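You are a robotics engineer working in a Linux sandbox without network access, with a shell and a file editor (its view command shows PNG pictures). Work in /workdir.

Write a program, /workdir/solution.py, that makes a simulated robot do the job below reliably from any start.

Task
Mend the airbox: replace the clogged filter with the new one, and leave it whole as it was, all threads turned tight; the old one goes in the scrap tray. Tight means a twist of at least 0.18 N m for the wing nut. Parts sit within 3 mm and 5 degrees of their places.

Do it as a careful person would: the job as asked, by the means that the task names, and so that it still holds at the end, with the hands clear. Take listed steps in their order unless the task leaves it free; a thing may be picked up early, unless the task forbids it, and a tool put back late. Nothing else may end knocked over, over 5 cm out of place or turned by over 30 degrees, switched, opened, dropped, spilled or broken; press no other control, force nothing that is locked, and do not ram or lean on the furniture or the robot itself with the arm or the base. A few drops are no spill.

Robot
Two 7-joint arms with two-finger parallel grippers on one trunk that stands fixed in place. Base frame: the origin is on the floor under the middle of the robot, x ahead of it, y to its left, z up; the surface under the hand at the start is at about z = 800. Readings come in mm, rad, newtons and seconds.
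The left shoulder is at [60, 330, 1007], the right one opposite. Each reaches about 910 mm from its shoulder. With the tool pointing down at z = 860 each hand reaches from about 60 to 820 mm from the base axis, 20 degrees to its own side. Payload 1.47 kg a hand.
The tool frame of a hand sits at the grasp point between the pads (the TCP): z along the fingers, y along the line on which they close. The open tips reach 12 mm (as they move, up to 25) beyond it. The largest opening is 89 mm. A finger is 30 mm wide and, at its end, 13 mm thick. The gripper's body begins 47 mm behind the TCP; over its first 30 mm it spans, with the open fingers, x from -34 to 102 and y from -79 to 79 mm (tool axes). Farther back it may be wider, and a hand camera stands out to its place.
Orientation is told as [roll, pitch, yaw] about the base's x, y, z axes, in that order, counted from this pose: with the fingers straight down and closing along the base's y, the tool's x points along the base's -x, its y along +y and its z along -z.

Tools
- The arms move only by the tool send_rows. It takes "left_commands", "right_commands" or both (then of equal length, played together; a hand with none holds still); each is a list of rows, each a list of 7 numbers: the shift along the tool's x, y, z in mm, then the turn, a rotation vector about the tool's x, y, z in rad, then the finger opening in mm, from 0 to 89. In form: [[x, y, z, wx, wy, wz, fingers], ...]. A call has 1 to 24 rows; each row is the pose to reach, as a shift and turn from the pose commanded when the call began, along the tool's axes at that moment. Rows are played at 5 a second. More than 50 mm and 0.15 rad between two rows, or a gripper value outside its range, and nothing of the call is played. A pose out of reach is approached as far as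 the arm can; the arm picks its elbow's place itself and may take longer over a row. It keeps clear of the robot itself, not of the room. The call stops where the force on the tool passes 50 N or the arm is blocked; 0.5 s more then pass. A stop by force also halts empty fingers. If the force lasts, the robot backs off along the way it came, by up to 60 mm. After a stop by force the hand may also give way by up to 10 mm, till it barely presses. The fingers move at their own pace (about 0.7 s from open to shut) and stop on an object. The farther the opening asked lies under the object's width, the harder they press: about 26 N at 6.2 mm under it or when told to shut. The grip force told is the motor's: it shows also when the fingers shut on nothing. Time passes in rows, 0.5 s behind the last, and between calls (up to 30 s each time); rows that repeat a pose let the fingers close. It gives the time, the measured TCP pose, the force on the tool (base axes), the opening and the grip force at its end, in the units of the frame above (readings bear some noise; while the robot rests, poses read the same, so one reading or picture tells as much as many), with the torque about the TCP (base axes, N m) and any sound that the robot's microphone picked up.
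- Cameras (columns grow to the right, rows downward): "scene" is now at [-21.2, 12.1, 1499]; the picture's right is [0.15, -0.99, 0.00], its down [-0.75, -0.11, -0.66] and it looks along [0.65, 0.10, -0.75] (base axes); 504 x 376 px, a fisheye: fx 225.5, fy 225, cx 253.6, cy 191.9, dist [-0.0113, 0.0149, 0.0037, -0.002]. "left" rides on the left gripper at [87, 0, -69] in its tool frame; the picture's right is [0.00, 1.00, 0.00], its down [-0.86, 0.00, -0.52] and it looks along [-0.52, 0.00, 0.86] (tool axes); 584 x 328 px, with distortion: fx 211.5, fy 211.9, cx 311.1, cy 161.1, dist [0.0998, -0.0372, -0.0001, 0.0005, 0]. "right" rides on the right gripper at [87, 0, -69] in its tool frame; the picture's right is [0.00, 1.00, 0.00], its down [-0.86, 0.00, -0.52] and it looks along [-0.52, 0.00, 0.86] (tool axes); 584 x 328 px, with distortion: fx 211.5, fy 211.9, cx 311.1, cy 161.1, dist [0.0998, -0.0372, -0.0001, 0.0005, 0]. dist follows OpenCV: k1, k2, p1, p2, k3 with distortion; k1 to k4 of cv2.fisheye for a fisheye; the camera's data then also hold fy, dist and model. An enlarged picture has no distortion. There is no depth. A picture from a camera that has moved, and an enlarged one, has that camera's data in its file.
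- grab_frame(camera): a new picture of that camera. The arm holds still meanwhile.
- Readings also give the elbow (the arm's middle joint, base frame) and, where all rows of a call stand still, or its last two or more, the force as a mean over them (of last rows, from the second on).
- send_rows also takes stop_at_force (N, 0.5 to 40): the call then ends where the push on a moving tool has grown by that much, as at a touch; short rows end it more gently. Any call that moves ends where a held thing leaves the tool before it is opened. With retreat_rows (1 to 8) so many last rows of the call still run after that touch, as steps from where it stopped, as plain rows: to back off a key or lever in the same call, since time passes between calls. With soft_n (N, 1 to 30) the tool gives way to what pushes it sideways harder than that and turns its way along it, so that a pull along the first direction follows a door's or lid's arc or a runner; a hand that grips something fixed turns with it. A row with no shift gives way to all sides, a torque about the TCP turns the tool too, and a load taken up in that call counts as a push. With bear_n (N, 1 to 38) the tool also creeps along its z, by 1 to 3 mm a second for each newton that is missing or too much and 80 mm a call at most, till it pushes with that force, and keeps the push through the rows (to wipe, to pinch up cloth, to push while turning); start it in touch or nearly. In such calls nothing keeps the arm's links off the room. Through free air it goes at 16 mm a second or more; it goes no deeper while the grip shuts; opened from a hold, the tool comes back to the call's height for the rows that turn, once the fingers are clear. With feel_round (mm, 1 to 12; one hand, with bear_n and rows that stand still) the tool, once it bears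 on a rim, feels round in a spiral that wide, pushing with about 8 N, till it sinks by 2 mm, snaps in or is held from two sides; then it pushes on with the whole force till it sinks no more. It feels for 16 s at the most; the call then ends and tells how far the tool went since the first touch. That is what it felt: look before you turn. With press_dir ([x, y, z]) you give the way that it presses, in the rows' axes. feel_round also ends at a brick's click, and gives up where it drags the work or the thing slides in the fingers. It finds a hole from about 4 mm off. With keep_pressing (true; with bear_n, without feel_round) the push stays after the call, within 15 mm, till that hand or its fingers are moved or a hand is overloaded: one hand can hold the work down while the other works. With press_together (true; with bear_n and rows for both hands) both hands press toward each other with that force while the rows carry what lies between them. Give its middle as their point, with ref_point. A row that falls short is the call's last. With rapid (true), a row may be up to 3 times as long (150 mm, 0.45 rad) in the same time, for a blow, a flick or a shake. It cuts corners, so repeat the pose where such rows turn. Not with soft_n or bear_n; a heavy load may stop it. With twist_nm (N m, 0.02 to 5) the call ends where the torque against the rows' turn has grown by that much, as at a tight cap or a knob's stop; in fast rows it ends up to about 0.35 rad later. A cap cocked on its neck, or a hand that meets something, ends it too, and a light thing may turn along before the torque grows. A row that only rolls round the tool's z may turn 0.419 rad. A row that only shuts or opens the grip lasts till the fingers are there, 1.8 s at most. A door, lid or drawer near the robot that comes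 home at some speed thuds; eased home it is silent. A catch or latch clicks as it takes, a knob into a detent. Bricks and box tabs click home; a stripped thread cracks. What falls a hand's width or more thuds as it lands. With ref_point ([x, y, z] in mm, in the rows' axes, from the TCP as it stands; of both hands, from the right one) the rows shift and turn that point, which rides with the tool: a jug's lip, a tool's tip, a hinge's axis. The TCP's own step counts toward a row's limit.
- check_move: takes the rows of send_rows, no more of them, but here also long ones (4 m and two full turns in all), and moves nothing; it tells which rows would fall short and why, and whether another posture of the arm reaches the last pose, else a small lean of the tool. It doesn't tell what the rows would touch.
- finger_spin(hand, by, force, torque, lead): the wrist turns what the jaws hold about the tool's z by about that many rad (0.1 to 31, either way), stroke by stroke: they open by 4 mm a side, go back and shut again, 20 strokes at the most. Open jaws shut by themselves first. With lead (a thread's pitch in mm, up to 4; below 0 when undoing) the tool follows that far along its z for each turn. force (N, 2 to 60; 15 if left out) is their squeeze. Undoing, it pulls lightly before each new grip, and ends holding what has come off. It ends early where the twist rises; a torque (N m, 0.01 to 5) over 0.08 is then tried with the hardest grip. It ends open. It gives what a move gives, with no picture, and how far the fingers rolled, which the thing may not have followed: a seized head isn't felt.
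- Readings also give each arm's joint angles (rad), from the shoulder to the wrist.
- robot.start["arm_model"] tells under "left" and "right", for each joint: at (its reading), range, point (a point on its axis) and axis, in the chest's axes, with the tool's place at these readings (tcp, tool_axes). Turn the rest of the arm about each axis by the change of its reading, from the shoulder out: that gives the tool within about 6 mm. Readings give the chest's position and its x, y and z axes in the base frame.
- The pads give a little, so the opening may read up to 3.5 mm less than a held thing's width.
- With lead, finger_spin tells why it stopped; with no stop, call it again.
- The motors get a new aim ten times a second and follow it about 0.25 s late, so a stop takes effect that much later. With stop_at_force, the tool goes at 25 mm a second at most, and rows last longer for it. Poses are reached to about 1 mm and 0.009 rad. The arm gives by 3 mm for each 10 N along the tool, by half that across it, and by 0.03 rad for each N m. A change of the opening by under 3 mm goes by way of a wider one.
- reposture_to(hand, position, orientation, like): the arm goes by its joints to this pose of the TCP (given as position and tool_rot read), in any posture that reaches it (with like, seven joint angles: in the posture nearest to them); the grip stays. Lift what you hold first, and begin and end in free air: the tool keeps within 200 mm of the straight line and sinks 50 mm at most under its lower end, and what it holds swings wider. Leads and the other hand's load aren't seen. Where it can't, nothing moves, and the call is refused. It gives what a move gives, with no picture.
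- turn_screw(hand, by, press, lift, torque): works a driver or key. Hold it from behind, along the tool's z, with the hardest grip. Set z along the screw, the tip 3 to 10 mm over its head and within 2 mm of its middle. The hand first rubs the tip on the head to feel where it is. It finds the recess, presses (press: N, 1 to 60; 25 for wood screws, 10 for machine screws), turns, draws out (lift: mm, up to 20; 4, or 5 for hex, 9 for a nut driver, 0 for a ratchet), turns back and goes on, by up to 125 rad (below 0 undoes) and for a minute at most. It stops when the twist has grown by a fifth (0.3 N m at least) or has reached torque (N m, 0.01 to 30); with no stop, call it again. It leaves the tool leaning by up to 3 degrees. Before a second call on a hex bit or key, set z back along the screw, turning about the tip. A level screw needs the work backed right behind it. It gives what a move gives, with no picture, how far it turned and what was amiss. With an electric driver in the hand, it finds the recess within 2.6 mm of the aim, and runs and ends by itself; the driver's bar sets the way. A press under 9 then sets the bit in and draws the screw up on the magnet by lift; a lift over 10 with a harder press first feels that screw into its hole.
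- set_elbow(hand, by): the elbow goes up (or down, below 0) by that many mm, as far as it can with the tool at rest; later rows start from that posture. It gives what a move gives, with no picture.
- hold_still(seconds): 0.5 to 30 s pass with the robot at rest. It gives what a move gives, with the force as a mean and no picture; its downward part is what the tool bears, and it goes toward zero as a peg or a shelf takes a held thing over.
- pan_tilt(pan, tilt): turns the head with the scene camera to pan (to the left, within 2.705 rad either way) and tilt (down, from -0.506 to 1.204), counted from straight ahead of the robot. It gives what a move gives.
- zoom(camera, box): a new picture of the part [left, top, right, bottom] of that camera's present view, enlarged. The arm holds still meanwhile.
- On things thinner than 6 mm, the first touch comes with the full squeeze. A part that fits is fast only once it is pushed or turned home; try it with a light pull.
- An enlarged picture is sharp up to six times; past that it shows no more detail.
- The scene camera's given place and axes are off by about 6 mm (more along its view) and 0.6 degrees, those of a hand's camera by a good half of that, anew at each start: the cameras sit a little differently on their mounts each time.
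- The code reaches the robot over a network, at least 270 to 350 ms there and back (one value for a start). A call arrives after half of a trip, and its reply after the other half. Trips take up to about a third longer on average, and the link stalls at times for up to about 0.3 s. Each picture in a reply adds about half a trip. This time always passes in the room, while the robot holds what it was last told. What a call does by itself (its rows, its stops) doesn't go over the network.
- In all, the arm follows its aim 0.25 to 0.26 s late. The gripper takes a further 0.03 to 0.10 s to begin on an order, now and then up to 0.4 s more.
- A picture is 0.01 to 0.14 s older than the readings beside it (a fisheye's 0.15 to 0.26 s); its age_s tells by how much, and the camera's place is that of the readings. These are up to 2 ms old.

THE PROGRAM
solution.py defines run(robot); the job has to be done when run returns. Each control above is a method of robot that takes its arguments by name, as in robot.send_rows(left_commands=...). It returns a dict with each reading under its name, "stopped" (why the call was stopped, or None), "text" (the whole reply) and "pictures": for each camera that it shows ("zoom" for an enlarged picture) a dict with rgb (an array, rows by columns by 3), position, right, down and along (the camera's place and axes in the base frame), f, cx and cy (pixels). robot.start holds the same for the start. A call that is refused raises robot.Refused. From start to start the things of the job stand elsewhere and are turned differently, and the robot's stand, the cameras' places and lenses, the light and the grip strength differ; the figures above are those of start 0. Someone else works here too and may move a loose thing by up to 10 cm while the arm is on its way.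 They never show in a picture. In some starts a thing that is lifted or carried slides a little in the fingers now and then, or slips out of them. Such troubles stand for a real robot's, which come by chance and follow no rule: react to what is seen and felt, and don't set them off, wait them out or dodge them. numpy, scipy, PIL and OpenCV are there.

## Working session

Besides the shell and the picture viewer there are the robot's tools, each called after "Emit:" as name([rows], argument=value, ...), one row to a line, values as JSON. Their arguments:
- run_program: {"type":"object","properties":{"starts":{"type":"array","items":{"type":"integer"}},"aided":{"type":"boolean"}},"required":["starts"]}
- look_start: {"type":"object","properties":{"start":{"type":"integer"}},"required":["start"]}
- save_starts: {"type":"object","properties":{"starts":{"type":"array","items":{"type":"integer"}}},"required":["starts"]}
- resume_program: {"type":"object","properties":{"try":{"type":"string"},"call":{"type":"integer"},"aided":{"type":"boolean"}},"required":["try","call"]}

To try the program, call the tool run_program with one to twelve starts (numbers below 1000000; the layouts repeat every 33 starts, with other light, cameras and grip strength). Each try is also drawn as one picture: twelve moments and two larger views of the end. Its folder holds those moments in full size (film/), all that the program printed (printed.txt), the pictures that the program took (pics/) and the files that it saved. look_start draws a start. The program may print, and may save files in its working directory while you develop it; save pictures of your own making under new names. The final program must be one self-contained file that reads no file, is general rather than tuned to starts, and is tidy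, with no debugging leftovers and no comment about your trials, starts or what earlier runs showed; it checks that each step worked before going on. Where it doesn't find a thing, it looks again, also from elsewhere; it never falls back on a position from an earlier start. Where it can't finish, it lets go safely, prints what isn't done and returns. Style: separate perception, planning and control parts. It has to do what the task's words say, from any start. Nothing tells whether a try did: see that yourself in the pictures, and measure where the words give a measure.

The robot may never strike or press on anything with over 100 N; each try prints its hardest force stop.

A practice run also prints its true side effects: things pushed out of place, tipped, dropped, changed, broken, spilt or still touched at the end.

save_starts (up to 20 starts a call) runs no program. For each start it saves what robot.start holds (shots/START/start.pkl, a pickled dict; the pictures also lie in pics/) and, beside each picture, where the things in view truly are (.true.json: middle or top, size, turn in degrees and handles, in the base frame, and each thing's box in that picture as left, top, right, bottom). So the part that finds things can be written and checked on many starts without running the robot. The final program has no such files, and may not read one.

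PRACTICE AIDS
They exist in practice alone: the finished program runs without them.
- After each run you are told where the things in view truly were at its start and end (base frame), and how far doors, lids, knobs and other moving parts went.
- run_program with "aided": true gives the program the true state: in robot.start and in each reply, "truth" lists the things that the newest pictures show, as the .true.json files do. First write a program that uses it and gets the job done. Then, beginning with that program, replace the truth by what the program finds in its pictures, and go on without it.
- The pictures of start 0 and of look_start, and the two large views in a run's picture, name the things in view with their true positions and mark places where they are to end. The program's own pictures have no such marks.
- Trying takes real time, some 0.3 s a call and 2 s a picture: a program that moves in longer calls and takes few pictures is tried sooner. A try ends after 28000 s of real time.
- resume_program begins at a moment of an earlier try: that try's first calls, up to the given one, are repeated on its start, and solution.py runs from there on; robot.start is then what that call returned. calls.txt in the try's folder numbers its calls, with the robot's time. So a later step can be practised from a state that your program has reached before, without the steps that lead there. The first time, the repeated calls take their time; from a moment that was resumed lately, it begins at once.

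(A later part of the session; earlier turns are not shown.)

```bash
cd /workdir; sed -n 1,420p src/e_control.py
```

```text
# ================================================================ control

BENCH_HEIGHT = 800.0
PITCH = 1.0             # of the stud's thread
TIGHT = 0.38            # N m: twice what the job asks, for the wrist's reading is noisy
HOVER = 35.0            # how far above its grip the hand is clear of a part
MAPPED = 290.0          # how far round the airbox nothing stands but the things of the job
SURE = 0.4              # the likeness from which a part counts as seen
FIRST_TOUCH = {NEW_FILTER: 42.0, COVER: 65.0, NUT: 122.0}   # a part's height where it may miss and meet something
THREADED = {NEW_FILTER: 33.0, COVER: 54.0, NUT: 116.5}      # and the height that it gets to only on the stud


class Trouble(Exception):
    """The job can't go on."""


class Astray(Trouble):
    """A part isn't where it was expected: look for it and try again."""


class OutOfReach(Trouble):
    """The working arm has no way to take a part where it has to go."""


class Stuck(Trouble):
    """A part doesn't come off the stud."""


class Bench:
    """What is known of the bench and the things on it."""

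    def __init__(self):
        self.box = None
        self.places = {}
        self.edges, self.views, self.bad_spots = [], [], []

    @property
    def height(self):
        return self.box[2, 3]

    def things(self, without=None):
        return [(OPEN_BOX, self.box)] + [(part, frame) for part, frame in self.places.items() if part is not without]

    def seat(self, height, yaw=0.0):
        return upright(self.box[:3, 3] + height * UP, yaw)

    def rim(self, point):
        """How far a point is from the bench's nearest edge."""
        return min(distance - (point - self.box[:3, 3]) @ outward for outward, distance in self.edges)

    def grid(self):
        """Points spread over the bench round the airbox."""
        points = [self.box[:3, 3] + distance * heading(angle) for distance, count in ((0, 1), (170, 6), (330, 12))
                  for angle in np.linspace(0, 2 * np.pi, count, endpoint=False)]
        return [point for point in points if self.rim(point) > -40]

    def on_stud(self, frame):
        return np.linalg.norm(carry(inverse(frame), self.box[:3, 3] + 90 * UP)[:2]) < 14 and tilt_of(frame) < 0.6

    def move_box(self, box):
        """Notes a better estimate of the airbox's pose; what is on its stud goes along."""
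        shift = box[:3, 3] - self.box[:3, 3]
        self.places = {part: shifted(frame, shift * self.on_stud(frame)) for part, frame in self.places.items()}
        self.box = box

    def airbox(self):
        """The airbox's shape with what sits in it now."""
        for part in (COVER, NEW_FILTER, OLD_FILTER):
            if part in self.places and self.on_stud(self.places[part]):
                return assembly("airbox", (OPEN_BOX, 0), (part, SEATS[part]))
        return OPEN_BOX

    def in_tray(self, part, frame):
        x, y, z = carry(inverse(self.places[TRAY]), part.middle(frame))
        return abs(x) < 66 and abs(y) < 56 and z < TRAY_FLOOR + 5 + max(part.height / 2, part.radius)

    def seated(self, part, frame):
        return (apart(frame, self.box) < 3 and frame[2, 3] < self.height + SEATS[part] + 3
                and tilt_of(frame) < (0.2 if part is NUT else 0.045))

    def at_rest(self, part, frame):
        """A measured pose, made exactly upright and put on the bench or the tray's floor where it nearly is so."""
        if tilt_of(frame) < 0.07:
            frame = upright(frame[:3, 3], yaw_of(frame))
        gap = part.bottom(frame) - self.height - TRAY_FLOOR * (part is not TRAY and self.in_tray(part, frame))
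        return raised(frame, -gap) if gap < (3 if apart(frame, self.box) < 75 + part.radius else 9) else frame


class Arm:
    """One arm with its gripper and camera. It keeps track of the pose that it last asked for."""

    def __init__(self, robot, side):
        self.robot, self.side = robot, side
        self.reach = Reach(robot.start["arm_model"][side], np.array(robot.start["chest position"]))
        self.read(robot.start)
        self.aim, self.grip = self.measured, min(self.opening, 89.0)
        self.hold = None        # of the part that the fingers carry
        self.picture = robot.start["pictures"][side]
        self.mount = inverse(self.measured) @ View.given_frame(self.picture)
        self.calibrated = False

    def read(self, reply):
        rotation = Rotation.from_euler("xyz", reply[f"{self.side}_tool_rot"]).as_matrix() @ FINGERS_DOWN
        self.measured = pose(reply[f"{self.side}_position"], rotation)
        self.opening, self.joints = reply[f"{self.side}_opening"], reply[f"{self.side}_joint angles"]
        self.force, self.torque = (np.array(reply[f"{self.side}_{name}"]) for name in ("wrist_force", "torque"))

    def send(self, rows, **options):
        """Plays rows; tells whether they were played to the end."""
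        rows = [[float(value) for value in row] for row in rows]
        reply = self.robot.send_rows(**{f"{self.side}_commands": rows}, **options)
        self.read(reply)
        self.grip = rows[-1][6]
        self.aim = self.aim @ pose(rows[-1][:3], turn(rows[-1][3:6]))
        whole = not reply["stopped"] and "out of reach" not in reply["text"]
        if not whole or "bear_n" in options:
            self.aim = self.measured
        return whole

    def follow(self, goals, pace=36.0, grip=None, **options):
        """Moves through poses on straight lines, by `pace` mm a row at most; tells whether it got there."""
        grip = self.grip if grip is None else grip
        corners = [self.aim, *goals]
        legs = list(zip(corners, corners[1:]))
        lengths = [max(np.linalg.norm(end[:3, 3] - start[:3, 3]) / pace,
                       np.linalg.norm(turn_between(start, end)) / 0.125, 1e-6) for start, end in legs]
        marks = np.concatenate([[0], np.cumsum(lengths)])
        stations = []
        for mark in np.linspace(0, marks[-1], int(np.ceil(marks[-1])) + 1)[1:]:
            index = min(np.searchsorted(marks, mark), len(legs)) - 1
            (start, end), share = legs[index], (mark - marks[index]) / lengths[index]
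            stations.append(pose(start[:3, 3] + share * (end[:3, 3] - start[:3, 3]),
                                 start[:3, :3] @ turn(share * turn_between(start, end))))
        for first in range(0, len(stations), 24):
            rows = [[*carry(inverse(self.aim), station[:3, 3]), *turn_between(self.aim, station), grip]
                    for station in stations[first:first + 24]]
            if not self.send(rows, **options):
                return False
        return True

    def set_grip(self, opening):
        self.send([[0, 0, 0, 0, 0, 0, opening]] * 2)

    def reposture(self, tool, like):
        angles = Rotation.from_matrix(tool[:3, :3] @ FINGERS_DOWN).as_euler("xyz")
        reply = self.robot.reposture_to(hand=self.side, position=tool[:3, 3].tolist(), orientation=angles.tolist(),
                                        like=[float(angle) for angle in like])
        self.read(reply)
        self.aim = self.measured if reply["stopped"] else tool

    def settle(self, tool):
        """A small move to an exact pose. It also rids the tracked pose of what stops have left in it."""
        try:
            self.reposture(tool, self.joints)
        except self.robot.Refused:
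            self.follow([tool])

    def unfold_at(self, point, wind):
        """Goes by the joints to a pose high above the bench, in a posture that leaves every joint room."""
        tool = pose(point, tool_rotation(self.reach.spin_for(point, wind)))
        try:
            self.reposture(tool, self.reach.posture(tool))
        except self.robot.Refused:
            self.follow([at_height(self.aim, max(point[2], self.aim[2, 3]))])
            self.follow(self.reach.between(self.aim, tool, 12))

    def stand_aside(self):
        point = self.reach.shoulder + (250, 200 * np.sign(self.reach.shoulder[1]), 190)
        self.unfold_at(point, np.clip(self.reach.wind(self.aim), -2, 2))

    def view_of(self, picture, tool):
        return View(picture, tool @ self.mount, [(fingers(self.opening), tool)])

    def overview(self):
        return self.view_of(self.robot.grab_frame(camera=self.side)["pictures"][self.side], self.aim)

    def close_up(self, point, radius):
        """An enlarged picture of the ball round a point."""
        wide = self.view_of(self.picture, self.aim)
        half = np.clip(1.1 * radius * wide.pixels_per_mm(point), 40, (wide.size - 2) / 2)
        middle = np.clip(wide.project(point), half, wide.size - 1 - half)
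        box = [int(value) for value in (*(middle - half), *(middle + half))]
        return self.view_of(self.robot.zoom(camera=self.side, box=box)["pictures"]["zoom"], self.aim)


class Lookout:
    """Finds things with the cameras, moving the head and the working arm to see them."""

    def __init__(self, robot, bench):
        self.robot, self.bench = robot, bench

    def first_views(self, arms):
        """Sets of views of the bench: those of the start, then the head's with the arms out of the way."""
        yield [View(self.robot.start["pictures"]["scene"])] + [arm.view_of(arm.picture, arm.aim) for arm in arms]
        for arm in arms:
            arm.stand_aside()
        for pan in (0.2, -0.5, 0.9):
            self.robot.pan_tilt(pan=pan, tilt=0.85)
            yield [View(self.robot.grab_frame(camera="scene")["pictures"]["scene"])] + [arm.overview() for arm in arms]

    def find_all(self, arms):
        """The rough places of the airbox, the new filter and the tray."""
        bench = self.bench
        for views in self.first_views(arms):
            if bench.box is None:
                bench.box = self.best_of(views, CLOSED_BOX, upright((550, 100, BENCH_HEIGHT)), 480)
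            for part in (NEW_FILTER, TRAY):
                if bench.box is not None and part not in bench.places:
                    frame = self.best_of(views, part, bench.seat(0), 360)
                    if frame is not None:
                        bench.places[part] = frame
            if len(bench.places) == 2:
                return
        raise Trouble("can't see the airbox, the new filter and the tray")

    @staticmethod
    def best_of(views, part, rest, reach):
        sighting = agreed([one for view in views for one in search(view, part, rest, reach) if one.score > 0.28])
        return sighting.frame if sighting and sighting.score > 0.7 else None

    def measure(self, arm, part, guess, reach=12.0, slack=(5, 5, 1, 0.004, 0.004)):
        """Looks closely at a part near a pose. Gives its pose, or None where it isn't there."""
        others = self.bench.things(without=part)
        if arm.hold:
            others.append((arm.hold.part, arm.hold.part_at(arm.aim)))
        view = arm.close_up(part.middle(guess), np.hypot(part.radius, part.height / 2) + reach)
        slack = (*slack, 0.2 * bool(part.period or tilt_of(guess) > 0.1))
        starts = [guess] + [one.frame for one in search(view, part, guess, reach, others, count=2)
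                            if one.frame[:3, 2] @ guess[:3, 2] > 0.8]
        frames = [refine([view], part, start, slack, others, reach=2.0) for start in starts]
        scores = np.array([likeness(view, part, frame, others)[0] for frame in frames])
        best = np.argmax(scores + 0.04 * (np.arange(len(scores)) == 0))
        return frames[best] if scores[best] > SURE else None

    @staticmethod
    def in_hand(arm):
        """The hold as it is now; unchanged where the part doesn't show between the fingers."""
        hold, part = arm.hold, arm.hold.part
        if hold.grip.loose:
            return hold
        view = arm.close_up(part.middle(hold.part_at(arm.aim)), part.radius + part.height / 4 + 10)
        sighting = search_in_hand(arm.view_of(view.picture, np.eye(4)), part, inverse(hold.tool))
        return Hold(part, hold.grip, inverse(sighting.frame)) if sighting.score > 0.25 else hold

    def spot(self, arm, part, near, reach):
        """Seeks a part round a point of the bench, from where the hand is. Gives its likeliest poses."""
        bench, others = self.bench, self.bench.things(without=part)
        view = arm.close_up(near + 30 * UP, reach + part.radius)
        found = search(view, part, upright(near), reach, others)
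        if part in SEATS:
            found += search(view, part, bench.seat(SEATS[part]), 8, others, count=1)
        if tilt_of(bench.places[part]) > 1:
            found += search(view, part, bench.places[part], 20, others, count=1)
        twins = [frame for other, frame in others if {part, other} == {NEW_FILTER, OLD_FILTER}]

        def likeliest(sightings, least):
            return [one.frame for one in sorted(sightings, key=lambda one: -one.score)
                    if one.score > least and all(apart(one.frame, twin) > 30 for twin in twins)][:2]

        clear = likeliest(found, 0.55)
        yield from clear[:1]
        yield from likeliest(found + search_fallen(view, part, near, reach, bench.box, others), 0.33)


class Mechanic:
    """Does the steps of the job with one arm at a time, and checks each by sight and feel."""

    def __init__(self, robot):
        self.arms = [Arm(robot, side) for side in ("left", "right")]
        self.bench = Bench()
        self.lookout = Lookout(robot, self.bench)
        self.arm = self.planner = None
        self.twist = 0.0        # what the wing nut took when it was last pulled tight

    # ---- getting about

    def caution(self, route):
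        """Far from the airbox there may be tall things that aren't on the map: the hand goes there by feel."""
        bench = self.bench
        far = any(apart(tool, bench.box) > MAPPED and tool[2, 3] < bench.height + 190 for tool in route)
        return {"stop_at_force": 10} if far else {}

    def draw_back(self):
        """Takes the hand off whatever it has met, toward the free air above the airbox."""
        way = unit(carry(self.bench.box, 400 * UP) - self.arm.aim[:3, 3])
        self.arm.follow([shifted(self.arm.aim, 100 * way)], stop_at_force=15)

    def travel(self, tool, grip):
        """Takes the empty hand over everything to above a pose."""
        arm = self.arm
        route = self.planner.route(arm.aim, tool, hand_cloud(max(grip, arm.opening)), self.planner.skyline())
        if arm.follow(route[:1]) and arm.follow(route, grip=grip, **self.caution(route)):
            return
        self.draw_back()
        self.unfold_toward(tool[:3, 3], arm.reach.wind(tool))
        if not arm.follow([raised(route[-1], 30), route[-1]], grip=grip, **self.caution(route[-1:])):
            self.draw_back()
            raise OutOfReach("the arm can't get to where it has to work")

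    def unfold_toward(self, point, wind):
        reach = self.arm.reach
        start = reach.shoulder + 420 * heading(reach.bearing(point))
        self.arm.unfold_at(np.array([*start[:2], self.bench.height + 320]), wind)

    def look_from(self, point, distance, wind=0.0, tilt=0.0):
        """Aims the hand at a point; tells whether the arm could."""
        tool = self.arm.reach.looking_at(point, distance, wind, tilt)
        if tool is None:
            return False
        try:
            self.travel(tool, 89)
        except OutOfReach:
            return False
        return True

    def lower(self, tool, force=4.0, gently=10.0):
        """Goes down to a pose, slowly over its last part. Tells whether it met something first."""
        arm = self.arm
        if arm.aim[2, 3] > tool[2, 3] + gently + 1:
            if not arm.follow([raised(tool, gently)], pace=5, stop_at_force=force + 2):
                return True
        return not arm.follow([tool], pace=2, stop_at_force=force)

    def withdraw(self):
        self.look_from(self.bench.box[:3, 3], 300, tilt=0.4)

    # ---- finding things

    def get_ready(self):
        """Finds the things and chooses the arm that reaches them best."""
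        bench = self.bench
        self.lookout.find_all(self.arms)
        bench.places.update({part: bench.seat(SEATS[part]) for part in (COVER, OLD_FILTER)})

        def strain(arm):
            distances = [np.linalg.norm((frame[:3, 3] - arm.reach.shoulder)[:2])
                         for frame in (bench.box, bench.places[NEW_FILTER], bench.places[TRAY])]
            return max(np.array(distances) / (660, 830, 790))

        self.work_with(min(self.arms, key=strain))
        if not self.arm.calibrated:
            raise Trouble("can't make out the airbox from close by")
        for part in (NEW_FILTER, TRAY):
            self.find(part)
        bench.places[NUT] = bench.seat(NUT_SEAT)

    def work_with(self, arm):
        if self.arm:
            self.withdraw()
        self.arm, self.planner = arm, Planner(arm.reach, self.bench)
        self.idle_arm().stand_aside()
        self.unfold_toward(self.bench.box[:3, 3], np.copysign(2.2, arm.reach.wind(arm.aim)))
        for _ in range(2):
            if not arm.calibrated:
                self.survey()

    def idle_arm(self):
        return next(arm for arm in self.arms if arm is not self.arm)

    def survey(self):
        """Looks at the airbox from all round: that shows the camera's mount, the stud and the bench's edges."""
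        arm, bench, airbox = self.arm, self.bench, self.bench.airbox()
        side = np.sign(arm.reach.wind(arm.aim))
        tools, seen, pictures = [], [], []
        for wind, distance, tilt in ((2.4, 130, 0), (2.4, 65, 0), (1.2, 65, 0), (0, 65, 0), (0, 90, 0.45),
                                     (0, 130, 0), (-1.2, 65, 0), (-2.4, 65, 0), (-2.4, 130, 0)):
            if not tools:
                distance = 130
            if not self.look_from(carry(bench.box, 110 * UP), distance, side * wind, tilt):
                continue
            pictures.append((arm.overview().picture, arm.aim))
            view = arm.close_up(carry(bench.box, 65 * UP), 75 if tools else 130)
            guess = bench.box if tools else next((one.frame for one in search(view, airbox, bench.box, 55)), bench.box)
            frame = refine([view], airbox, nearest_turn(guess, bench.box), (8, 8, 8, 0.02, 0.02, 0.1), reach=4)
            if likeness(view, airbox, frame)[0] > SURE:
                tools.append(arm.aim)
                seen.append(inverse(view.frame) @ frame)
                mount, box = calibrate(arm.mount, tools, seen, frame, BENCH_HEIGHT)
                bench.move_box(box)
        if len(tools) >= 4:
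            arm.mount, arm.calibrated = mount, True
            bench.views += [arm.view_of(picture, tool) for picture, tool in pictures]
            bench.edges = bench_edges(bench.views, bench.box[:3, 3])

    def find(self, part):
        """Looks for a part near where it was last known, then from other sides and farther round."""
        bench, arm = self.bench, self.arm
        centre = np.array([*part.middle(bench.places[part])[:2], bench.height])
        around = sorted(bench.grid(), key=lambda point: np.linalg.norm(point - centre))
        for near, wind in [(centre, 0), (centre, 1.9), (centre, -1.9)] + [(point, 0) for point in around]:
            if not self.look_from(near, 215, wind):
                continue
            for guess in self.lookout.spot(arm, part, near, 125):
                middle = part.middle(guess)
                distance = 100 + part.radius if apart(guess, bench.box) < MAPPED else 215
                views = [arm.close_up(middle, np.hypot(part.radius, part.height / 2) + 15) for side in (-0.6, 0.6)
                         if self.look_from(middle, distance, wind + side)]
                sighting = views and pin_down(views, part, guess, bench.things(without=part))
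                if sighting and sighting.score > SURE:
                    bench.places[part] = bench.at_rest(part, sighting.frame)
                    return
        raise Trouble(f"can't find the {part.name}")

    def find_loose_things(self):
        for part, frame in list(self.bench.places.items()):
            if not self.bench.on_stud(frame):
                self.find(part)

    def confirm(self, part, **options):
        """Measures a part where it should be."""
        guess = self.bench.places[part]
        frame = self.lookout.measure(self.arm, part, guess, **options)
        if frame is None:
            raise Astray(f"the {part.name} isn't where it was")
        self.bench.places[part] = nearest_turn(frame, guess) if part.period else frame
        return self.bench.places[part]

    # ---- moving things

    def bring(self, part, goals, arrived):
```

```bash
cd /workdir; sed -n 420,810p src/e_control.py
```

```text
    def bring(self, part, goals, arrived):
        """Takes a part to one of the places, again and again till it is seen to have arrived."""
        for _ in range(14):
            if arrived(self.bench.places[part]):
                return
            try:
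                self.move(part, goals)
                if tilt_of(self.bench.places[part]) < 0.1 and arrived(self.confirm(part, slack=(5, 5, 4, 0.05, 0.05))):
                    return
            except (Astray, Stuck) as trouble:
                if part is NUT and isinstance(trouble, Stuck):
                    raise
            self.find(part)
        raise Trouble(f"the {part.name} doesn't get to its place")

    def move(self, part, wanted):
        """Takes a part to one of the places with either arm or, failing that, to a spot where it lies better."""
        planners = [self.planner, Planner(self.idle_arm().reach, self.bench)]
        for goals, planner in itertools.product((wanted, parking, on_its_side), planners):
            if planner.plan_grasp(part, goals):
                break
        else:
            raise OutOfReach(f"no way to take the {part.name}")
        if planner is not self.planner:
            self.work_with(self.idle_arm())
        self.take(part, goals)
        if goals is on_its_side:
            self.bench.bad_spots.append(self.bench.places[part])
        if not any(map(self.put, (goals, parking, on_its_side))):
            raise Trouble(f"can't set the {part.name} down")

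    def take(self, part, goals):
        """Grips a part in a way that lets it be put in one of the places."""
        arm, bench = self.arm, self.bench
        for _ in range(4):
            plan = self.planner.plan_grasp(part, goals)
            if plan is None:
                raise Astray(f"the {part.name} lies where this arm can't take it")
            planned, hold = plan
            bench.places[part], grip = planned, hold.grip
            self.travel(raised(hold.tool_at(planned), HOVER), grip.opening)
            arm.settle(arm.aim)
            frame = self.confirm(part)
            if apart(frame, planned) < 6 and np.linalg.norm(turn_between(frame, planned)) < 0.25:
                break
        else:
            raise Astray(f"the {part.name} doesn't stay put")
        tool = hold.tool_at(at_height(bench.at_rest(part, frame), planned[2, 3]))
        arm.follow([at_height(tool, arm.aim[2, 3])])
        if self.lower(tool, force=5, gently=0):
            blocked = arm.aim[2, 3] > tool[2, 3] + 3.5
            arm.follow([raised(arm.aim, 40 if blocked else 2)])
            if blocked:
                self.find_loose_things()
                raise Astray(f"the fingers met something on their way to the {part.name}")
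        with suppress(Astray):
            tool = shifted(tool, part.middle(self.confirm(part, reach=6)) - part.middle(frame))
        if 3.5 < apart(tool, arm.aim) < 10:
            arm.follow([at_height(tool, arm.aim[2, 3])], pace=3, stop_at_force=5)
        if part is NUT and tilt_of(frame) > 1:
            self.lower(raised(arm.aim, -4), force=3)    # down to the bench, or a finger rides over the lower wing
        arm.set_grip(grip.shut)
        if not grip.fits(arm.opening):
            arm.set_grip(grip.opening)
            raise Astray(f"the fingers didn't close on the {part.name}")
        arm.hold = hold

    def carry_along(self, route, **options):
        """Moves with a part in hand; raises Astray where it has slipped out."""
        whole = self.arm.follow(route, **options)
        self.check_hold()
        return whole

    def check_hold(self):
        arm, hold = self.arm, self.arm.hold
        if hold.grip.is_empty(arm.opening):
            self.bench.places[hold.part], arm.hold = at_height(hold.part_at(arm.aim), self.bench.height), None
            raise Astray(f"the {hold.part.name} slipped out of the fingers")

    def release(self):
        """Opens the fingers and lifts them off the part."""
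        arm, hold = self.arm, self.arm.hold
        arm.set_grip(hold.grip.opening)
        arm.hold = None
        arm.follow([raised(arm.aim, HOVER)], pace=20)

    def draw_off(self):
        """Lifts the held part off its seat with a light pull: slowly, for the nut may wedge on the stud."""
        arm, part = self.arm, self.arm.hold.part
        if not any(self.carry_along([raised(arm.aim, 12)], pace=1.5, stop_at_force=12) for _ in range(3)):
            self.release()
            raise Stuck(f"the {part.name} doesn't come off")

    def put(self, goals):
        """Carries the held part to one of the places, sets it down by feel and lets go; tells whether it could."""
        arm, bench, part = self.arm, self.bench, self.arm.hold.part
        if bench.on_stud(bench.places[part]):
            self.draw_off()
        for _ in range(5):
            goal, route = self.planner.choose_place(arm.aim, arm.hold, goals)
            if goal is None:
                break
            if not self.carry_along(route, pace=26, **self.caution(route)):
                continue
            arm.hold = self.lookout.in_hand(arm)
            if self.fit(goal) if bench.on_stud(goal) else self.set_down(goal):
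                bench.places[part], tool = goal, arm.hold.tool_at(goal)
                self.release()
                arm.settle(at_height(tool, arm.aim[2, 3]))
                return True
        return False

    def foot_height(self):
        return self.arm.hold.part_at(self.arm.measured)[2, 3] - self.bench.height

    def lower_part(self, frame, **options):
        touched = self.lower(self.arm.hold.tool_at(frame), **options)
        self.check_hold()
        return touched

    def tray_stayed(self):
        """Looks past the held part at the tray; tells whether it is still where it was."""
        arm, bench = self.arm, self.bench
        before = bench.places[TRAY]
        for rise in (0, 70):
            self.carry_along([raised(arm.aim, rise)])
            now = self.lookout.measure(arm, TRAY, before, reach=115, slack=free_slack(TRAY)[:5])
            if now is not None:
                bench.places[TRAY] = bench.at_rest(TRAY, now)
                break
        return apart(before, bench.places[TRAY]) < 12

    def set_down(self, goal):
        """Lowers the held part onto the bench or into the tray; tells whether it stands there."""
        arm, bench = self.arm, self.bench
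        if bench.in_tray(arm.hold.part, goal) and not self.tray_stayed():
            return False
        self.carry_along([at_height(arm.hold.tool_at(goal), arm.aim[2, 3])])
        if self.lower_part(raised(goal, -8), force=3, gently=16):
            floor = goal[2, 3] - bench.height
            if self.foot_height() > floor + 5:
                arm.hold = self.lookout.in_hand(arm)
            if self.foot_height() < floor + (25 if arm.hold.grip.loose else 6):
                return True
        bench.bad_spots.append(goal)
        return False

    def fit(self, goal):
        """Lowers the held part over the stud, feeling round for the hole; tells whether it went on."""
        arm, bench, part = self.arm, self.bench, self.arm.hold.part
        offsets = [np.zeros(3)] + [radius * heading(2 * np.pi * 2 * index / count)
                                   for radius, count in ((1.3, 5), (2.6, 9)) for index in range(count)]
        self.carry_along([at_height(arm.hold.tool_at(goal), arm.aim[2, 3])])
        for offset in offsets:
            frame = shifted(goal, offset)
            above = arm.hold.tool_at(at_height(frame, bench.height + FIRST_TOUCH[part] + 5))
            self.carry_along([above], pace=12)
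            arm.settle(above)
            if self.slide_on(frame):
                return True
            self.carry_along([at_height(arm.aim, above[2, 3])], pace=12)
            arm.hold = self.lookout.in_hand(arm)
            if self.foot_height() < FIRST_TOUCH[part]:
                return False
        return False

    def slide_on(self, frame):
        """Lowers the held part straight to its seat; tells whether it is then on the stud."""
        part = self.arm.hold.part
        threaded = at_height(frame, self.bench.height + THREADED[part])
        if self.lower_part(threaded, gently=np.inf) or self.arm.force[2] > 5:
            return False
        for force in (4, 9):
            self.lower_part(raised(frame, -5), force=force)
            if self.foot_height() < SEATS[part] + 3:
                return True
        # The hand gives way after a touch, which may have drawn the part back to the stud's tip.
        return self.foot_height() < THREADED[part] + 1 or not self.lower_part(threaded, force=9, gently=np.inf)

    def park(self, part):
        self.bring(part, parking, lambda frame: self.planner.stands_free(part, frame))

    def scrap(self, part):
        self.bring(part, in_the_tray, lambda frame: self.bench.in_tray(part, frame))

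    def seat(self, part):
        self.bring(part, on_the_stud, lambda frame: self.bench.seated(part, frame))

    # ---- turning the nut

    def see_nut(self):
        """The nut's pose on the stud."""
        bench = self.bench
        expected = bench.places[NUT][2, 3] - bench.height
        for wind in (0.0, 1.2, -1.2):
            self.look_from(carry(bench.box, 110 * UP), 60, wind)
            nut = self.lookout.measure(self.arm, NUT, bench.seat(expected), reach=3, slack=(1, 1, 3, 0.02, 0.02))
            if nut is not None and apart(nut, bench.box) < 4:
                height = np.clip(nut[2, 3] - bench.height, NUT_SEAT, NUT_LOOSE)
                return bench.seat(min((NUT_SEAT, NUT_LOOSE, height + 1.5), key=lambda z: abs(z - height)), yaw_of(nut))
        raise Astray("the wing nut isn't on the stud")

    def go_to_nut(self):
        """Puts the open fingers round the nut, along its wings."""
        arm, bench = self.arm, self.bench
        middle = bench.seat(0, arm.reach.spin_for(bench.box[:3, 3], 0))
        bench.places[NUT] = nearest_turn(self.see_nut(), middle)
        tool = grasp(NUT, BY_HUB).tool_at(bench.places[NUT])
        self.travel(raised(tool, 25), BY_HUB.opening)
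        arm.settle(raised(tool, 25))
        if self.lower(tool, force=5, gently=0):
            raise Astray("the fingers can't get round the wing nut")

    def leave_nut(self):
        """Opens the fingers and lifts them off the nut, noting how it stands."""
        arm, bench = self.arm, self.bench
        nut = grasp(NUT, BY_HUB).part_at(arm.aim)
        bench.places[NUT] = bench.seat(np.clip(nut[2, 3] - bench.height, NUT_SEAT, NUT_LOOSE), yaw_of(nut))
        arm.set_grip(max(BY_HUB.opening, arm.opening + 8))
        arm.follow([raised(arm.aim, 30)])

    def stroke(self, angle, press=0.0, **options):
        """Grips the nut and turns it along its thread; above 0 undoes. Tells whether it turned all the way."""
        count = 1 + int(abs(angle) / 0.4)
        rows = [[0, 0, 0, 0, 0, 0, 0]] * 2 + [[0, 0, press, 0, 0, 0, 0]] * bool(press)
        rows += [[0, 0, press - PITCH * part / (2 * np.pi), 0, 0, -part, 0]
                 for part in np.linspace(0, angle, count + 1)[1:]]
        whole = self.arm.send(rows + rows[-1:], **options)
        if abs(self.arm.opening - BY_HUB.width) > 4:
            raise Astray("the fingers don't hold the wing nut by its hub")
        return whole

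    def wind_back(self, angle, rise=0.0):
        """Opens the fingers and turns them back for the next stroke."""
        rows = [[0, 0, -rise, 0, 0, -part, BY_HUB.opening] for part in np.linspace(0, angle, 2 + int(abs(angle) / 0.4))]
        self.arm.send([[0, 0, 0, 0, 0, 0, BY_HUB.opening]] * bool(rise) + rows)

    def nut_is_free(self):
        """Pulls lightly at the held nut."""
        self.arm.send([[0, 0, -4.5, 0, 0, 0, 0]] * 4)
        free = self.arm.force[2] > -2.8
        self.arm.send([[0, 0, 4.5, 0, 0, 0, 0]])
        return free

    def unscrew(self):
        arm = self.arm
        top = grasp(NUT, BY_HUB).tool_at(self.bench.seat(NUT_LOOSE))[2, 3]
        for count in range(30):
            self.stroke(np.pi / 2 - arm.reach.wind(arm.aim))
            if (count % 4 == 3 or arm.aim[2, 3] > top - 0.4) and self.nut_is_free():
                return
            self.wind_back(-np.pi, rise=min(0, top - arm.aim[2, 3]))
        raise Stuck("the wing nut doesn't come loose")

    def start_thread(self):
        arm = self.arm
        self.stroke(-np.pi / 2 - arm.reach.wind(arm.aim), press=1.2, twist_nm=0.25)
        self.wind_back(np.pi, rise=1.2)
        for press in (1.2, 1.5, 1.8, 2.1, 2.4):
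            self.stroke(-np.pi / 2 - arm.reach.wind(arm.aim), press=press, twist_nm=0.25)
            self.wind_back(np.pi, rise=press)
            arm.set_grip(0)
            if not self.nut_is_free():
                return
        raise Astray("the wing nut's thread doesn't catch")

    def screw_tight(self):
        arm = self.arm
        if self.bench.places[NUT][2, 3] > self.bench.height + NUT_LOOSE - 1:
            self.start_thread()
        for _ in range(24):
            if not self.stroke(-np.pi / 2 - arm.reach.wind(arm.aim), twist_nm=0.22) and self.pull_tight():
                return
            self.wind_back(np.pi)
        raise Astray("the wing nut doesn't get tight")

    def pull_tight(self):
        """Turns on in small steps, reading the twist; False where the wrist has to go back first."""
        arm = self.arm
        while arm.reach.wind(arm.aim) > -2.5:
            if not arm.send([[0, 0, 0, 0, 0, 0.11, 0]] * 3):
                return False
            if arm.torque[2] > TIGHT:
                arm.send([[0, 0, 0, 0, 0, 0.02, 0]] * 3)
                self.twist = arm.torque[2]
                if self.twist > TIGHT - 0.05:
                    return True
        return False

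    def turn_nut(self, action):
        if self.arm.reach.stretch(pose(carry(self.bench.box, 180 * UP), FINGERS_DOWN)) > MOST_STRETCH:
            self.work_with(self.idle_arm())
        self.go_to_nut()
        try:
            action()
        finally:
            self.leave_nut()

    # ---- the job

    def remove_nut(self):
        bench = self.bench
        for _ in range(6):
            try:
                if bench.on_stud(bench.places[NUT]):
                    self.turn_nut(self.unscrew)
                    bench.places[NUT] = self.see_nut()
                self.park(NUT)
                return
            except (Astray, Stuck):
                self.find(NUT)
            except OutOfReach:
                if not bench.on_stud(bench.places[NUT]):
                    return
        raise Trouble("the wing nut doesn't come off")

    def free_nut(self):
        """Moves the nut out of a cramped spot. The emptier the airbox, the more room there is for that."""
        with suppress(OutOfReach):
            self.park(NUT)

    def refit(self, part):
        self.free_nut()
        self.seat(part)

    def seat_nut(self):
        """A nut that has fallen close to the airbox may be in reach only with the cover off."""
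        try:
            self.seat(NUT)
        except OutOfReach:
            self.park(COVER)
            self.refit(COVER)
            self.seat(NUT)

    def refit_nut(self):
        for _ in range(5):
            try:
                self.seat_nut()
                self.turn_nut(self.screw_tight)
                if self.see_nut()[2, 3] < self.bench.height + NUT_SEAT + 4.5:
                    return
                self.remove_nut()
            except Astray:
                self.find(NUT)
        raise Trouble("the wing nut doesn't get tight on the cover")

    def check_scrap(self):
        """Makes sure that the clogged filter is still in the tray."""
        for part in (TRAY, OLD_FILTER):
            self.find(part)
        self.scrap(OLD_FILTER)

    def let_go(self):
        """Sets down whatever is held and takes the hand clear."""
        if self.arm is None:
            return
        if self.arm.hold:
            with suppress(Exception):
                self.put(parking)
        if self.arm.hold:
            self.lower(self.arm.hold.tool_at(self.bench.places[self.arm.hold.part]), force=3)
            self.release()
        self.withdraw()


def run(robot):
    mechanic = Mechanic(robot)
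    steps = [("find the things", mechanic.get_ready),
             ("take off the wing nut", mechanic.remove_nut),
             ("take off the cover", lambda: mechanic.park(COVER)),
             ("put the clogged filter in the scrap tray", lambda: mechanic.scrap(OLD_FILTER)),
             ("put in the new filter", lambda: mechanic.refit(NEW_FILTER)),
             ("put the cover back", lambda: mechanic.refit(COVER)),
             ("put the wing nut back and turn it tight", mechanic.refit_nut),
             ("check that the clogged filter is in the tray", mechanic.check_scrap)]
    for index, (_, step) in enumerate(steps):
        try:
            step()
        except Exception as trouble:    # whatever stops the job, the hand still has to let go safely
            print(f"Stopped: {trouble}. Not done: {'; '.join(name for name, _ in steps[index:])}.")
            break
    else:
        print(f"The airbox is mended. The wing nut took a twist of {mechanic.twist:.2f} N m.")
    with suppress(robot.Refused):
        mechanic.let_go()
```

```bash
cd /workdir; cat src/d_plan.py
```

```text
# ================================================================ planning

@dataclass
class Grip:
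    """A way of holding a part."""
    width: float            # of the part between the pads
    opening: float          # of the fingers as they come
    floor: float            # the least height of the finger tips above the part's foot
    depth: float            # how far they reach past the spot that they hold
    tilts: tuple            # the least and the most, of the tool against the part's axis
    most_offset: float      # of that spot from the middle of the pads
    spins: tuple = tuple(np.radians(np.arange(0, 360, 15)))
    shifts: tuple = (0.0,)  # by which the fingers may stand aside, along the pads
    height: float = 0.0     # of that spot on the part's axis, as far as the floor allows
    cost: float = 0.0
    loose: bool = False     # a pinch from above, whichever way the part lies; it only serves to move it as it is
    squeeze: float = 15.0   # how far under the width the fingers are told to shut: little on thin edges

    @property
    def shut(self):
        return max(self.width - self.squeeze, 0)

    def is_empty(self, opening):
        return opening < max(self.width - 5, self.shut + 1.2)

    def fits(self, opening):
        near = opening > 2 if self.loose else abs(opening - self.width + 0.3) < min(3.5, self.width / 2)
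        return near and not self.is_empty(opening)


ALONG_WINGS, ACROSS_WINGS = (0, np.pi), (-np.pi / 2, np.pi / 2)
BY_HUB = Grip(15, 42, 2, 8, (0, 0.53), 11, ALONG_WINGS)
GRIPS = {NUT: [BY_HUB,
               Grip(15, 24, 2, 8, (0, 0.53), 11, ALONG_WINGS, (0, -9, 9), cost=30),
               Grip(3, 12, 10, 4, (0, 0.71), 22, ALONG_WINGS, (0, -11, 11, -22, 22), cost=120),
               Grip(36.6, 47, 3, 7.5, (0, 0.88), 10, ACROSS_WINGS, (0, -10, 10), cost=90, squeeze=3.6),
               Grip(36.6, 47, -np.inf, 6.3, (1.35, np.pi), 5, ACROSS_WINGS, height=14, squeeze=3.6),
               Grip(6, 47, 1.2, 7, (0, 0.71), 11, shifts=(0, -9, 9), cost=120, loose=True),
               Grip(6, 43, 9.5, 4, (0, 0.71), 13, shifts=(0, -7, 7, -13, 13), cost=240, loose=True)],
         COVER: [Grip(36.6, 62, 63, 7, (0, 0.9), 9),
                 Grip(36.6, 56, 65, 11, (0.9, 1.6), 9, cost=20),
                 Grip(83.6, 89, -np.inf, 9, (1.55, np.pi), 0, height=16, cost=120)]}
GRIPS[NEW_FILTER] = GRIPS[OLD_FILTER] = [Grip(56, 82, 33, 10, (0, 1.05), 6), Grip(56, 70, 33, 11, (1, 1.8), 6, cost=20)]


@dataclass
class Hold:
    part: Part
    grip: Grip
    tool: np.ndarray        # the tool's pose in the part's frame

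    def tool_at(self, frame):
        return frame @ self.tool

    def part_at(self, tool):
        return tool @ inverse(self.tool)

    def tips(self):
        """The corners of the finger tips in the part's frame."""
        tip = finger_tip(self.grip.width)
        return carry(self.tool, [(-15, 0, tip), (15, 0, tip)])


TRAVEL_HEIGHT = 90.0    # above the bench: over every loose thing, wherever it has got to
MOST_STRETCH = 0.978    # of the arm's full length
MOST_LEAN = 1.15        # of the tool from the vertical
MOST_WIND = 2.65        # of the wrist, either way


def tool_rotation(spin, tilt=0.0):
    """Fingers down, turned about the vertical; a positive tilt lifts the camera's side."""
    return turn(spin * UP) @ turn((0, tilt, 0)) @ FINGERS_DOWN


def spin_and_lean(tool):
    """Splits a tool's turn into one about the vertical and a level rotation vector that follows it."""
    whole = Rotation.from_matrix(tool[:3, :3] @ FINGERS_DOWN)
    spin = 2 * np.arctan2(*whole.as_quat()[2:])
    return spin, (whole * Rotation.from_rotvec(-spin * UP)).as_rotvec()


def grasp(part, grip, spin=0.0, tilt=0.0, shift=0.0):
    rotation = tool_rotation(spin, tilt)
    spot = np.clip(shift - 24 * tilt, -grip.most_offset, grip.most_offset), 0, finger_tip(grip.width) - grip.depth
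    hold = Hold(part, grip, pose(grip.height * UP - rotation @ spot, rotation))
    return Hold(part, grip, raised(hold.tool, max(0, grip.floor - hold.tips()[:, 2].min())))


def spins_for(grip, frame):
    """The grip's spins and, for a tilted part, those near them at which the fingers close on a level line."""
    level = np.arctan2(frame[2, 1], frame[2, 0]) + np.array([0, np.pi])
    return [*grip.spins, *(spin for spin in level if np.sin(tilt_of(frame)) > 0.2
                           and abs(wrap(np.array(grip.spins) - spin)).min() < 0.4)]


def hand_cloud(opening):
    """Points on the fingers, knuckles, body, camera and wrist, in the tool's frame."""
    tip, side = finger_tip(opening), opening / 2
    grids = [((-15, -7, 0, 7, 15), (side, side + 6, side + 12), (tip, tip - 20)),
             ((-16, -8, 0, 8, 16), (side + 18, side + 25), (tip - 16, -30)),
             (np.linspace(-20, 20, 5), (60, 70, 80), (-47, -65, -85)),
             (np.linspace(-35, 35, 8), np.linspace(0, 54, 7), (-47,)),
             (np.linspace(-42, 42, 6), np.linspace(0, 54, 4), (-65, -85, -105, -130)),
             (np.linspace(44, 104, 7), (0, 10, 20), (-47, -75, -105)),
             ((-52, 52), (0, 18, 36), (-160, -190, -220, -250))]
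    wrist = [radius * heading(np.linspace(0, np.pi, 13)) + z * UP
             for radius, z in ((80, -195), (120, -210), (135, -247), (120, -285))]
    half = np.concatenate([list(itertools.product(*grid)) for grid in grids] + wrist)
    return np.concatenate([half, half * (1, -1, 1)])


class Reach:
    """What an arm can reach, worked out from the robot's own model of it."""

    def __init__(self, model, chest):
        points, axes = np.array(model["point"]), np.array(model["axis"])
        wrist = np.array(model["tool_axes"]) @ (points[5] - model["tcp"])
        self.shoulder = points[0] + chest
        self.behind, self.aside = -wrist[2], np.hypot(*wrist[:2])
        self.length = np.linalg.norm(points[3] - points[0]) + np.linalg.norm(points[5] - points[3])
        self.first_sense, self.last_sense = np.sign(axes[0, 2]), -np.sign(axes[6] @ model["tool_axes"][2])

    def bearing(self, point):
        return np.arctan2(*(point - self.shoulder)[1::-1])

    def stretch(self, tool):
        """The wrist's distance from the shoulder as a share of the arm's length."""
        line = tool[:3, 3] - self.behind * tool[:3, 2] - self.shoulder
        along = line @ tool[:3, 2]
        return np.hypot(along, np.sqrt(line @ line - along ** 2) - self.aside) / self.length

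    def wind(self, tool):
        """The wrist's turn from its middle, where the camera is on the far side."""
        return wrap(spin_and_lean(tool)[0] - self.bearing(tool[:3, 3]) - np.pi)

    def spin_for(self, point, wind):
        return self.bearing(point) + np.pi + wind

    def allows(self, tool):
        return 0.3 < self.stretch(tool) < MOST_STRETCH and abs(self.wind(tool)) < MOST_WIND

    def posture(self, tool):
        """Rough joint angles with the arm in one upright plane and the elbow up."""
        stretch = self.stretch(tool)
        return [self.first_sense * self.bearing(tool[:3, 3]), 1.8 * stretch - 1.15, 0.0, 2.4 * stretch - 0.5, 0.0,
                1.2, self.last_sense * self.wind(tool)]

    def looking_at(self, point, distance, wind=0.0, tilt=0.0):
        """A pose with the fingers aimed at a point, leaning outward as far as the arm needs."""
        across = heading(self.bearing(point) - np.pi / 2)
        for lean in np.arange(tilt, 1.1, 0.08):
            rotation = turn(lean * across) @ tool_rotation(self.spin_for(point, wind))
            tool = pose(point - distance * rotation[:, 2], rotation)
            if self.allows(tool):
                return tool
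        return None

    def between(self, start, end, count):
        """Poses on the straight line, with the wrist turning the way that stays within its range."""
        leans = [spin_and_lean(tool)[1] for tool in (start, end)]
        spins = [self.spin_for(tool[:3, 3], self.wind(tool)) for tool in (start, end)]
        return [pose(start[:3, 3] + share * (end[:3, 3] - start[:3, 3]),
                     turn(leans[0] + share * (leans[1] - leans[0])) @ tool_rotation(np.interp(share, (0, 1), spins)))
                for share in np.linspace(0, 1, count)]


class Skyline:
    """A map of the heights of what stands on the bench."""

    CELL, HALF = 2.0, 520.0

    def __init__(self, centre, things):
        self.bench, self.corner = centre[2], centre[:2] - self.HALF
        size = int(2 * self.HALF / self.CELL)
        self._grown = {0: np.zeros((size, size), np.float32)}
        for part, frame in things:
            points = carry(frame, part.cloud)
            cells = np.clip((points[:, :2] - self.corner) / self.CELL + 0.5, 1, size - 2).astype(int)
            np.maximum.at(self._grown[0], (cells[:, 1], cells[:, 0]), points[:, 2] - self.bench)

    def headroom(self, points, gap):
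        """How far the points are above everything that stands within `gap` of them."""
        if gap not in self._grown:
            width = 2 * int(gap / self.CELL) + 1
            self._grown[gap] = cv2.dilate(self._grown[0], cv2.getStructuringElement(cv2.MORPH_ELLIPSE, (width, width)))
        tops = self.bench + sample(self._grown[gap], (points[:, :2] - self.corner) / self.CELL)
        return np.min(points[:, 2] - tops)


@dataclass
class Place:
    frame: np.ndarray
    cost: float = 0.0
    turn_cost: float = 8.0      # for each rad by which the part is turned from that pose
    tilt: float = 0.0           # at which the part is let go there


# The kinds of goal. Each gives the places for a part that is now at `frame`.

def parking(planner, part, frame):
    """A fallen part may be let go a little aslant: it tips upright by itself."""
    spots = planner.free_spots(part, yaw_of(frame))
    return spots + (planner.tilted(spots, 0.3) + planner.tilted(spots, 0.55) if tilt_of(frame) > 0.2 else [])


def on_its_side(planner, part, frame):
    """For a part that can't be stood up in one move: on its side or as it lies, where there is room."""
    spots = planner.free_spots(part, 0.0) if tilt_of(frame) > 0.9 else []
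    return planner.tilted(spots, np.pi / 2) + (planner.tilted(spots, tilt_of(frame)) if tilt_of(frame) > 1.65 else [])


def in_the_tray(planner, part, frame):
    spots = [Place(upright(carry(planner.bench.places[TRAY], (x, y, TRAY_FLOOR)), yaw_of(frame)), 1.5 * np.hypot(x, y))
             for x, y in ((0, 0), (20, 0), (-20, 0), (0, 12), (0, -12))]
    return spots + (planner.tilted(spots[:1], np.pi / 2) if tilt_of(frame) > 0.9 else [])


def on_the_stud(planner, part, frame):
    if part is COVER:
        return [Place(planner.bench.seat(COVER_SEAT), turn_cost=300)]
    return [Place(planner.bench.seat(SEATS[part], yaw_of(frame)))]


def cheapest_first(options):
    return sorted((option for option in options if option[0] < np.inf), key=lambda option: option[0])


class Planner:
    """Chooses grasps, places and routes for one arm, among the things as last seen."""

    def __init__(self, reach, bench):
        self.reach, self.bench = reach, bench

    def skyline(self, without=None):
        things = self.bench.things(without) + [(BOX_FITTINGS, self.bench.box)]
        return Skyline(self.bench.box[:3, 3], things)

    def route(self, start, end, cloud, skyline):
        """Up, over everything on the way, to above the end."""
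        count = 2 + int(max(apart(start, end) / 12, abs(self.reach.wind(end) - self.reach.wind(start)) / 0.12))
        line = self.reach.between(start, end, count)
        heights = []
        for tool in line:
            points = carry(tool, cloud)
            lift = max(17 - skyline.headroom(points, 14), skyline.bench + TRAVEL_HEIGHT - points[:, 2].min(), 0)
            heights.append(tool[2, 3] + lift)
        heights = np.minimum(np.maximum.accumulate(heights), np.maximum.accumulate(heights[::-1])[::-1])
        return [at_height(tool, z) for tool, z in zip(line, heights)]

    def hand_cost(self, tool, cloud, skyline):
        """How awkward a pose of the hand is; infinite where it won't do."""
        if -tool[2, 2] < np.cos(MOST_LEAN):
            return np.inf
        points = carry(tool, cloud)
        stretch = self.reach.stretch(raised(tool, max(0, skyline.bench + TRAVEL_HEIGHT - points[:, 2].min())))
        if stretch > MOST_STRETCH or skyline.headroom(points, 2) < 0 or not self.reach.allows(tool):
            return np.inf
        low = points[points[:, 2] < skyline.bench + 170]
        straying = np.linalg.norm(low[:, :2] - self.bench.box[:2, 3], axis=1).max(initial=0)
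        aslant = np.linalg.norm(tool[:2, 2]) - tool[:3, 2] @ heading(self.reach.bearing(tool[:3, 3]))
        return (sum(cost for gap, cost in ((4, 80), (10, 40), (22, 15)) if skyline.headroom(points, gap) < 0)
                + 0.6 * max(0, straying - 250) + 500 * max(0, stretch - 0.94) + 4 * abs(self.reach.wind(tool))
                + 60 * aslant)

    def grasps(self, part, frame, skyline):
        """(cost, hold) for each way of gripping the part where it is, the best first."""
        options, ground = [], upright((*part.middle(frame)[:2], part.bottom(frame)))
        for grip in GRIPS[part]:
            cloud, (least, most), base = hand_cloud(grip.opening), grip.tilts, ground if grip.loose else frame
            if least and tilt_of(frame) < 0.5:
                continue
            tilts = [tilt for tilt in np.radians(np.arange(-170, 181, 10)) if least <= abs(tilt) <= most]
            for spin, tilt, shift in itertools.product(spins_for(grip, base), tilts, grip.shifts):
                hold = grasp(part, grip, spin, tilt, shift)
                lift = max(0, ground[2, 3] + 1.2 - carry(base, hold.tips())[:, 2].min())
                tool = raised(hold.tool_at(base), lift)
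                if shift * tilt <= 0 and lift < 5.5 and abs(tool[2, 1]) < 0.36:
                    cost = 50 * abs(tilt) / most + 10 * (tilt < 0) + abs(shift) + 25 * lift + 100 * abs(tool[2, 1])
                    cost += grip.cost + self.hand_cost(tool, cloud, skyline)
                    options.append((cost, Hold(part, grip, inverse(frame) @ tool)))
        return cheapest_first(options)

    def placings(self, hold, now, places, skyline):
        """(cost, the part's pose) for each place and turn at which it can be let go, the best first."""
        options, cloud = [], hand_cloud(hold.grip.opening)
        x, y, _ = 0.1 * hold.tool[:3, 2] - now[2, :3]       # the side that is down stays down
        for place in places:
            if hold.grip.loose and (abs(place.tilt - tilt_of(now)) > 0.1 or self.bench.on_stud(place.frame)):
                continue
            lie, period = np.eye(4), hold.part.period or 2 * np.pi
            if place.tilt:
                lie, period = resting(hold.part, np.zeros(3), place.tilt, -np.arctan2(y, x)), 2 * np.pi
            for angle in np.radians(np.arange(-150, 181, 30)):
                frame = place.frame @ upright((0, 0, 0), angle) @ lie
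                cost = place.cost + place.turn_cost * abs(wrap(angle, period))
                options.append((cost + self.hand_cost(hold.tool_at(frame), cloud, skyline), frame))
        return cheapest_first(options)

    def tilted(self, places, tilt):
        """The same places for a tilted part. On its side, it points to where the hand's camera will have room."""
        result = []
        for place in places:
            point = place.frame[:3, 3]
            outward, away = self.reach.bearing(point), np.arctan2(*(point - self.bench.box[:3, 3])[1::-1])
            yaw = outward + np.clip(wrap(away - outward), -1.9, 1.9) * (tilt > 1)
            result.append(Place(upright(point, yaw), place.cost + 200 * tilt, 50, tilt))
        return result

    def carry_route(self, start, hold, goal, skyline):
        """The tool's route with the part in hand, or None where it leaves the arm's reach."""
        cloud = np.concatenate([hand_cloud(hold.grip.width), carry(inverse(hold.tool), hold.part.cloud[::2])])
        route = self.route(start, hold.tool_at(goal), cloud, skyline)
        return route if all(self.reach.stretch(tool) < MOST_STRETCH + 0.008 for tool in route) else None

    def choose_grasp(self, part, frame, places):
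        """The hold that suits both taking the part and putting it down, or None."""
        skyline = self.skyline(without=part)
        best_cost, best = np.inf, None
        for grasp_cost, hold in self.grasps(part, frame, skyline)[:60]:
            if grasp_cost + min((place.cost for place in places), default=np.inf) >= best_cost:
                break
            for cost, goal in self.placings(hold, frame, places, skyline)[:3]:
                if grasp_cost + cost < best_cost and self.carry_route(hold.tool_at(frame), hold, goal, skyline):
                    best_cost, best = grasp_cost + cost, hold
        return best

    def plan_grasp(self, part, goals):
        """The part's pose and the hold to take it with, or None. A lying filter can be taken by either end."""
        frame = self.bench.at_rest(part, self.bench.places[part])
        frames = [frame]
        if part in (NEW_FILTER, OLD_FILTER) and tilt_of(frame) > 1:
            frames = sorted([frame, frame @ pose(part.height * UP, FINGERS_DOWN)], key=tilt_of)
        for frame in frames:
            hold = self.choose_grasp(part, frame, goals(self, part, frame))
            if hold:
                return frame, hold
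        return None

    def choose_place(self, tool, hold, goals):
        """The part's pose at the best of the places, and the route to above it."""
        skyline, now = self.skyline(without=hold.part), hold.part_at(tool)
        for _, goal in self.placings(hold, now, goals(self, hold.part, now), skyline):
            route = self.carry_route(tool, hold, goal, skyline)
            if route:
                return goal, route
        return None, None

    def stands_free(self, part, frame):
        """Whether a part stands upright on the bench with room round it."""
        return (tilt_of(frame) < 0.2 and frame[2, 3] < self.bench.height + 3 and apart(frame, self.bench.box) > 98
                and not self.bench.in_tray(part, frame)
                and self.skyline(without=part).headroom(carry(raised(frame, 5), part.cloud), 6) > 0)

    def free_spots(self, part, yaw):
        """Bare places on the bench near the airbox and far from the bench's edge, spread round it."""
        bench, skyline, spots = self.bench, self.skyline(without=part), []
        neighbours = [(other, place) for other, place in bench.places.items()
                      if other not in (part, TRAY) and not bench.on_stud(place)]
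        if part is NUT and bench.on_stud(bench.places[COVER]):
            neighbours += [(COVER, spot.frame) for spot in self.free_spots(COVER, 0.0)[:1]]
        for distance, angle in itertools.product(np.arange(105, 200, 10), np.radians(np.arange(0, 360, 10))):
            offset = distance * heading(angle)
            point = bench.box[:3, 3] + offset
            # With its wings toward the shoulder, the nut can be taken with the hand leaning outward.
            frame = upright(point, self.reach.bearing(point) if part is NUT else yaw)
            points = carry(raised(frame, 1), part.cloud * (1, 1, 0))
            rim = bench.rim(point) - part.radius
            if rim < 30 or skyline.headroom(points, 14) < 0 or any(apart(frame, bad) < 50 for bad in bench.bad_spots):
                continue
            way = [shifted(frame, -share * offset) for share in (0, 0.2, 0.4)]
            crowding = sum(max(0, other.radius + part.radius + 55 - min(apart(on, place) for on in way))
                           for other, place in neighbours)
            stretch = self.reach.stretch(pose(point + (TRAVEL_HEIGHT + part.height) * UP, FINGERS_DOWN))
            cost = (0.35 * distance + 0.03 * part.radius * max(0, 75 + 1.7 * part.radius - rim) + 1.5 * crowding
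                    + sum(18 for gap in (22, 32, 44) if skyline.headroom(points, gap) < 0)
                    + 100 * clutter(bench.views, point, part.radius + 15)
                    + 400 * max(0, stretch - 0.94) + 100 * max(0, stretch - 0.8))
            spots.append((cost, Place(frame, cost, 40 if part is NUT else 300)))
        chosen = []
        for _, spot in cheapest_first(spots):
            if all(apart(spot.frame, other.frame) > 35 for other in chosen):
                chosen.append(spot)
        return chosen[:8]
```

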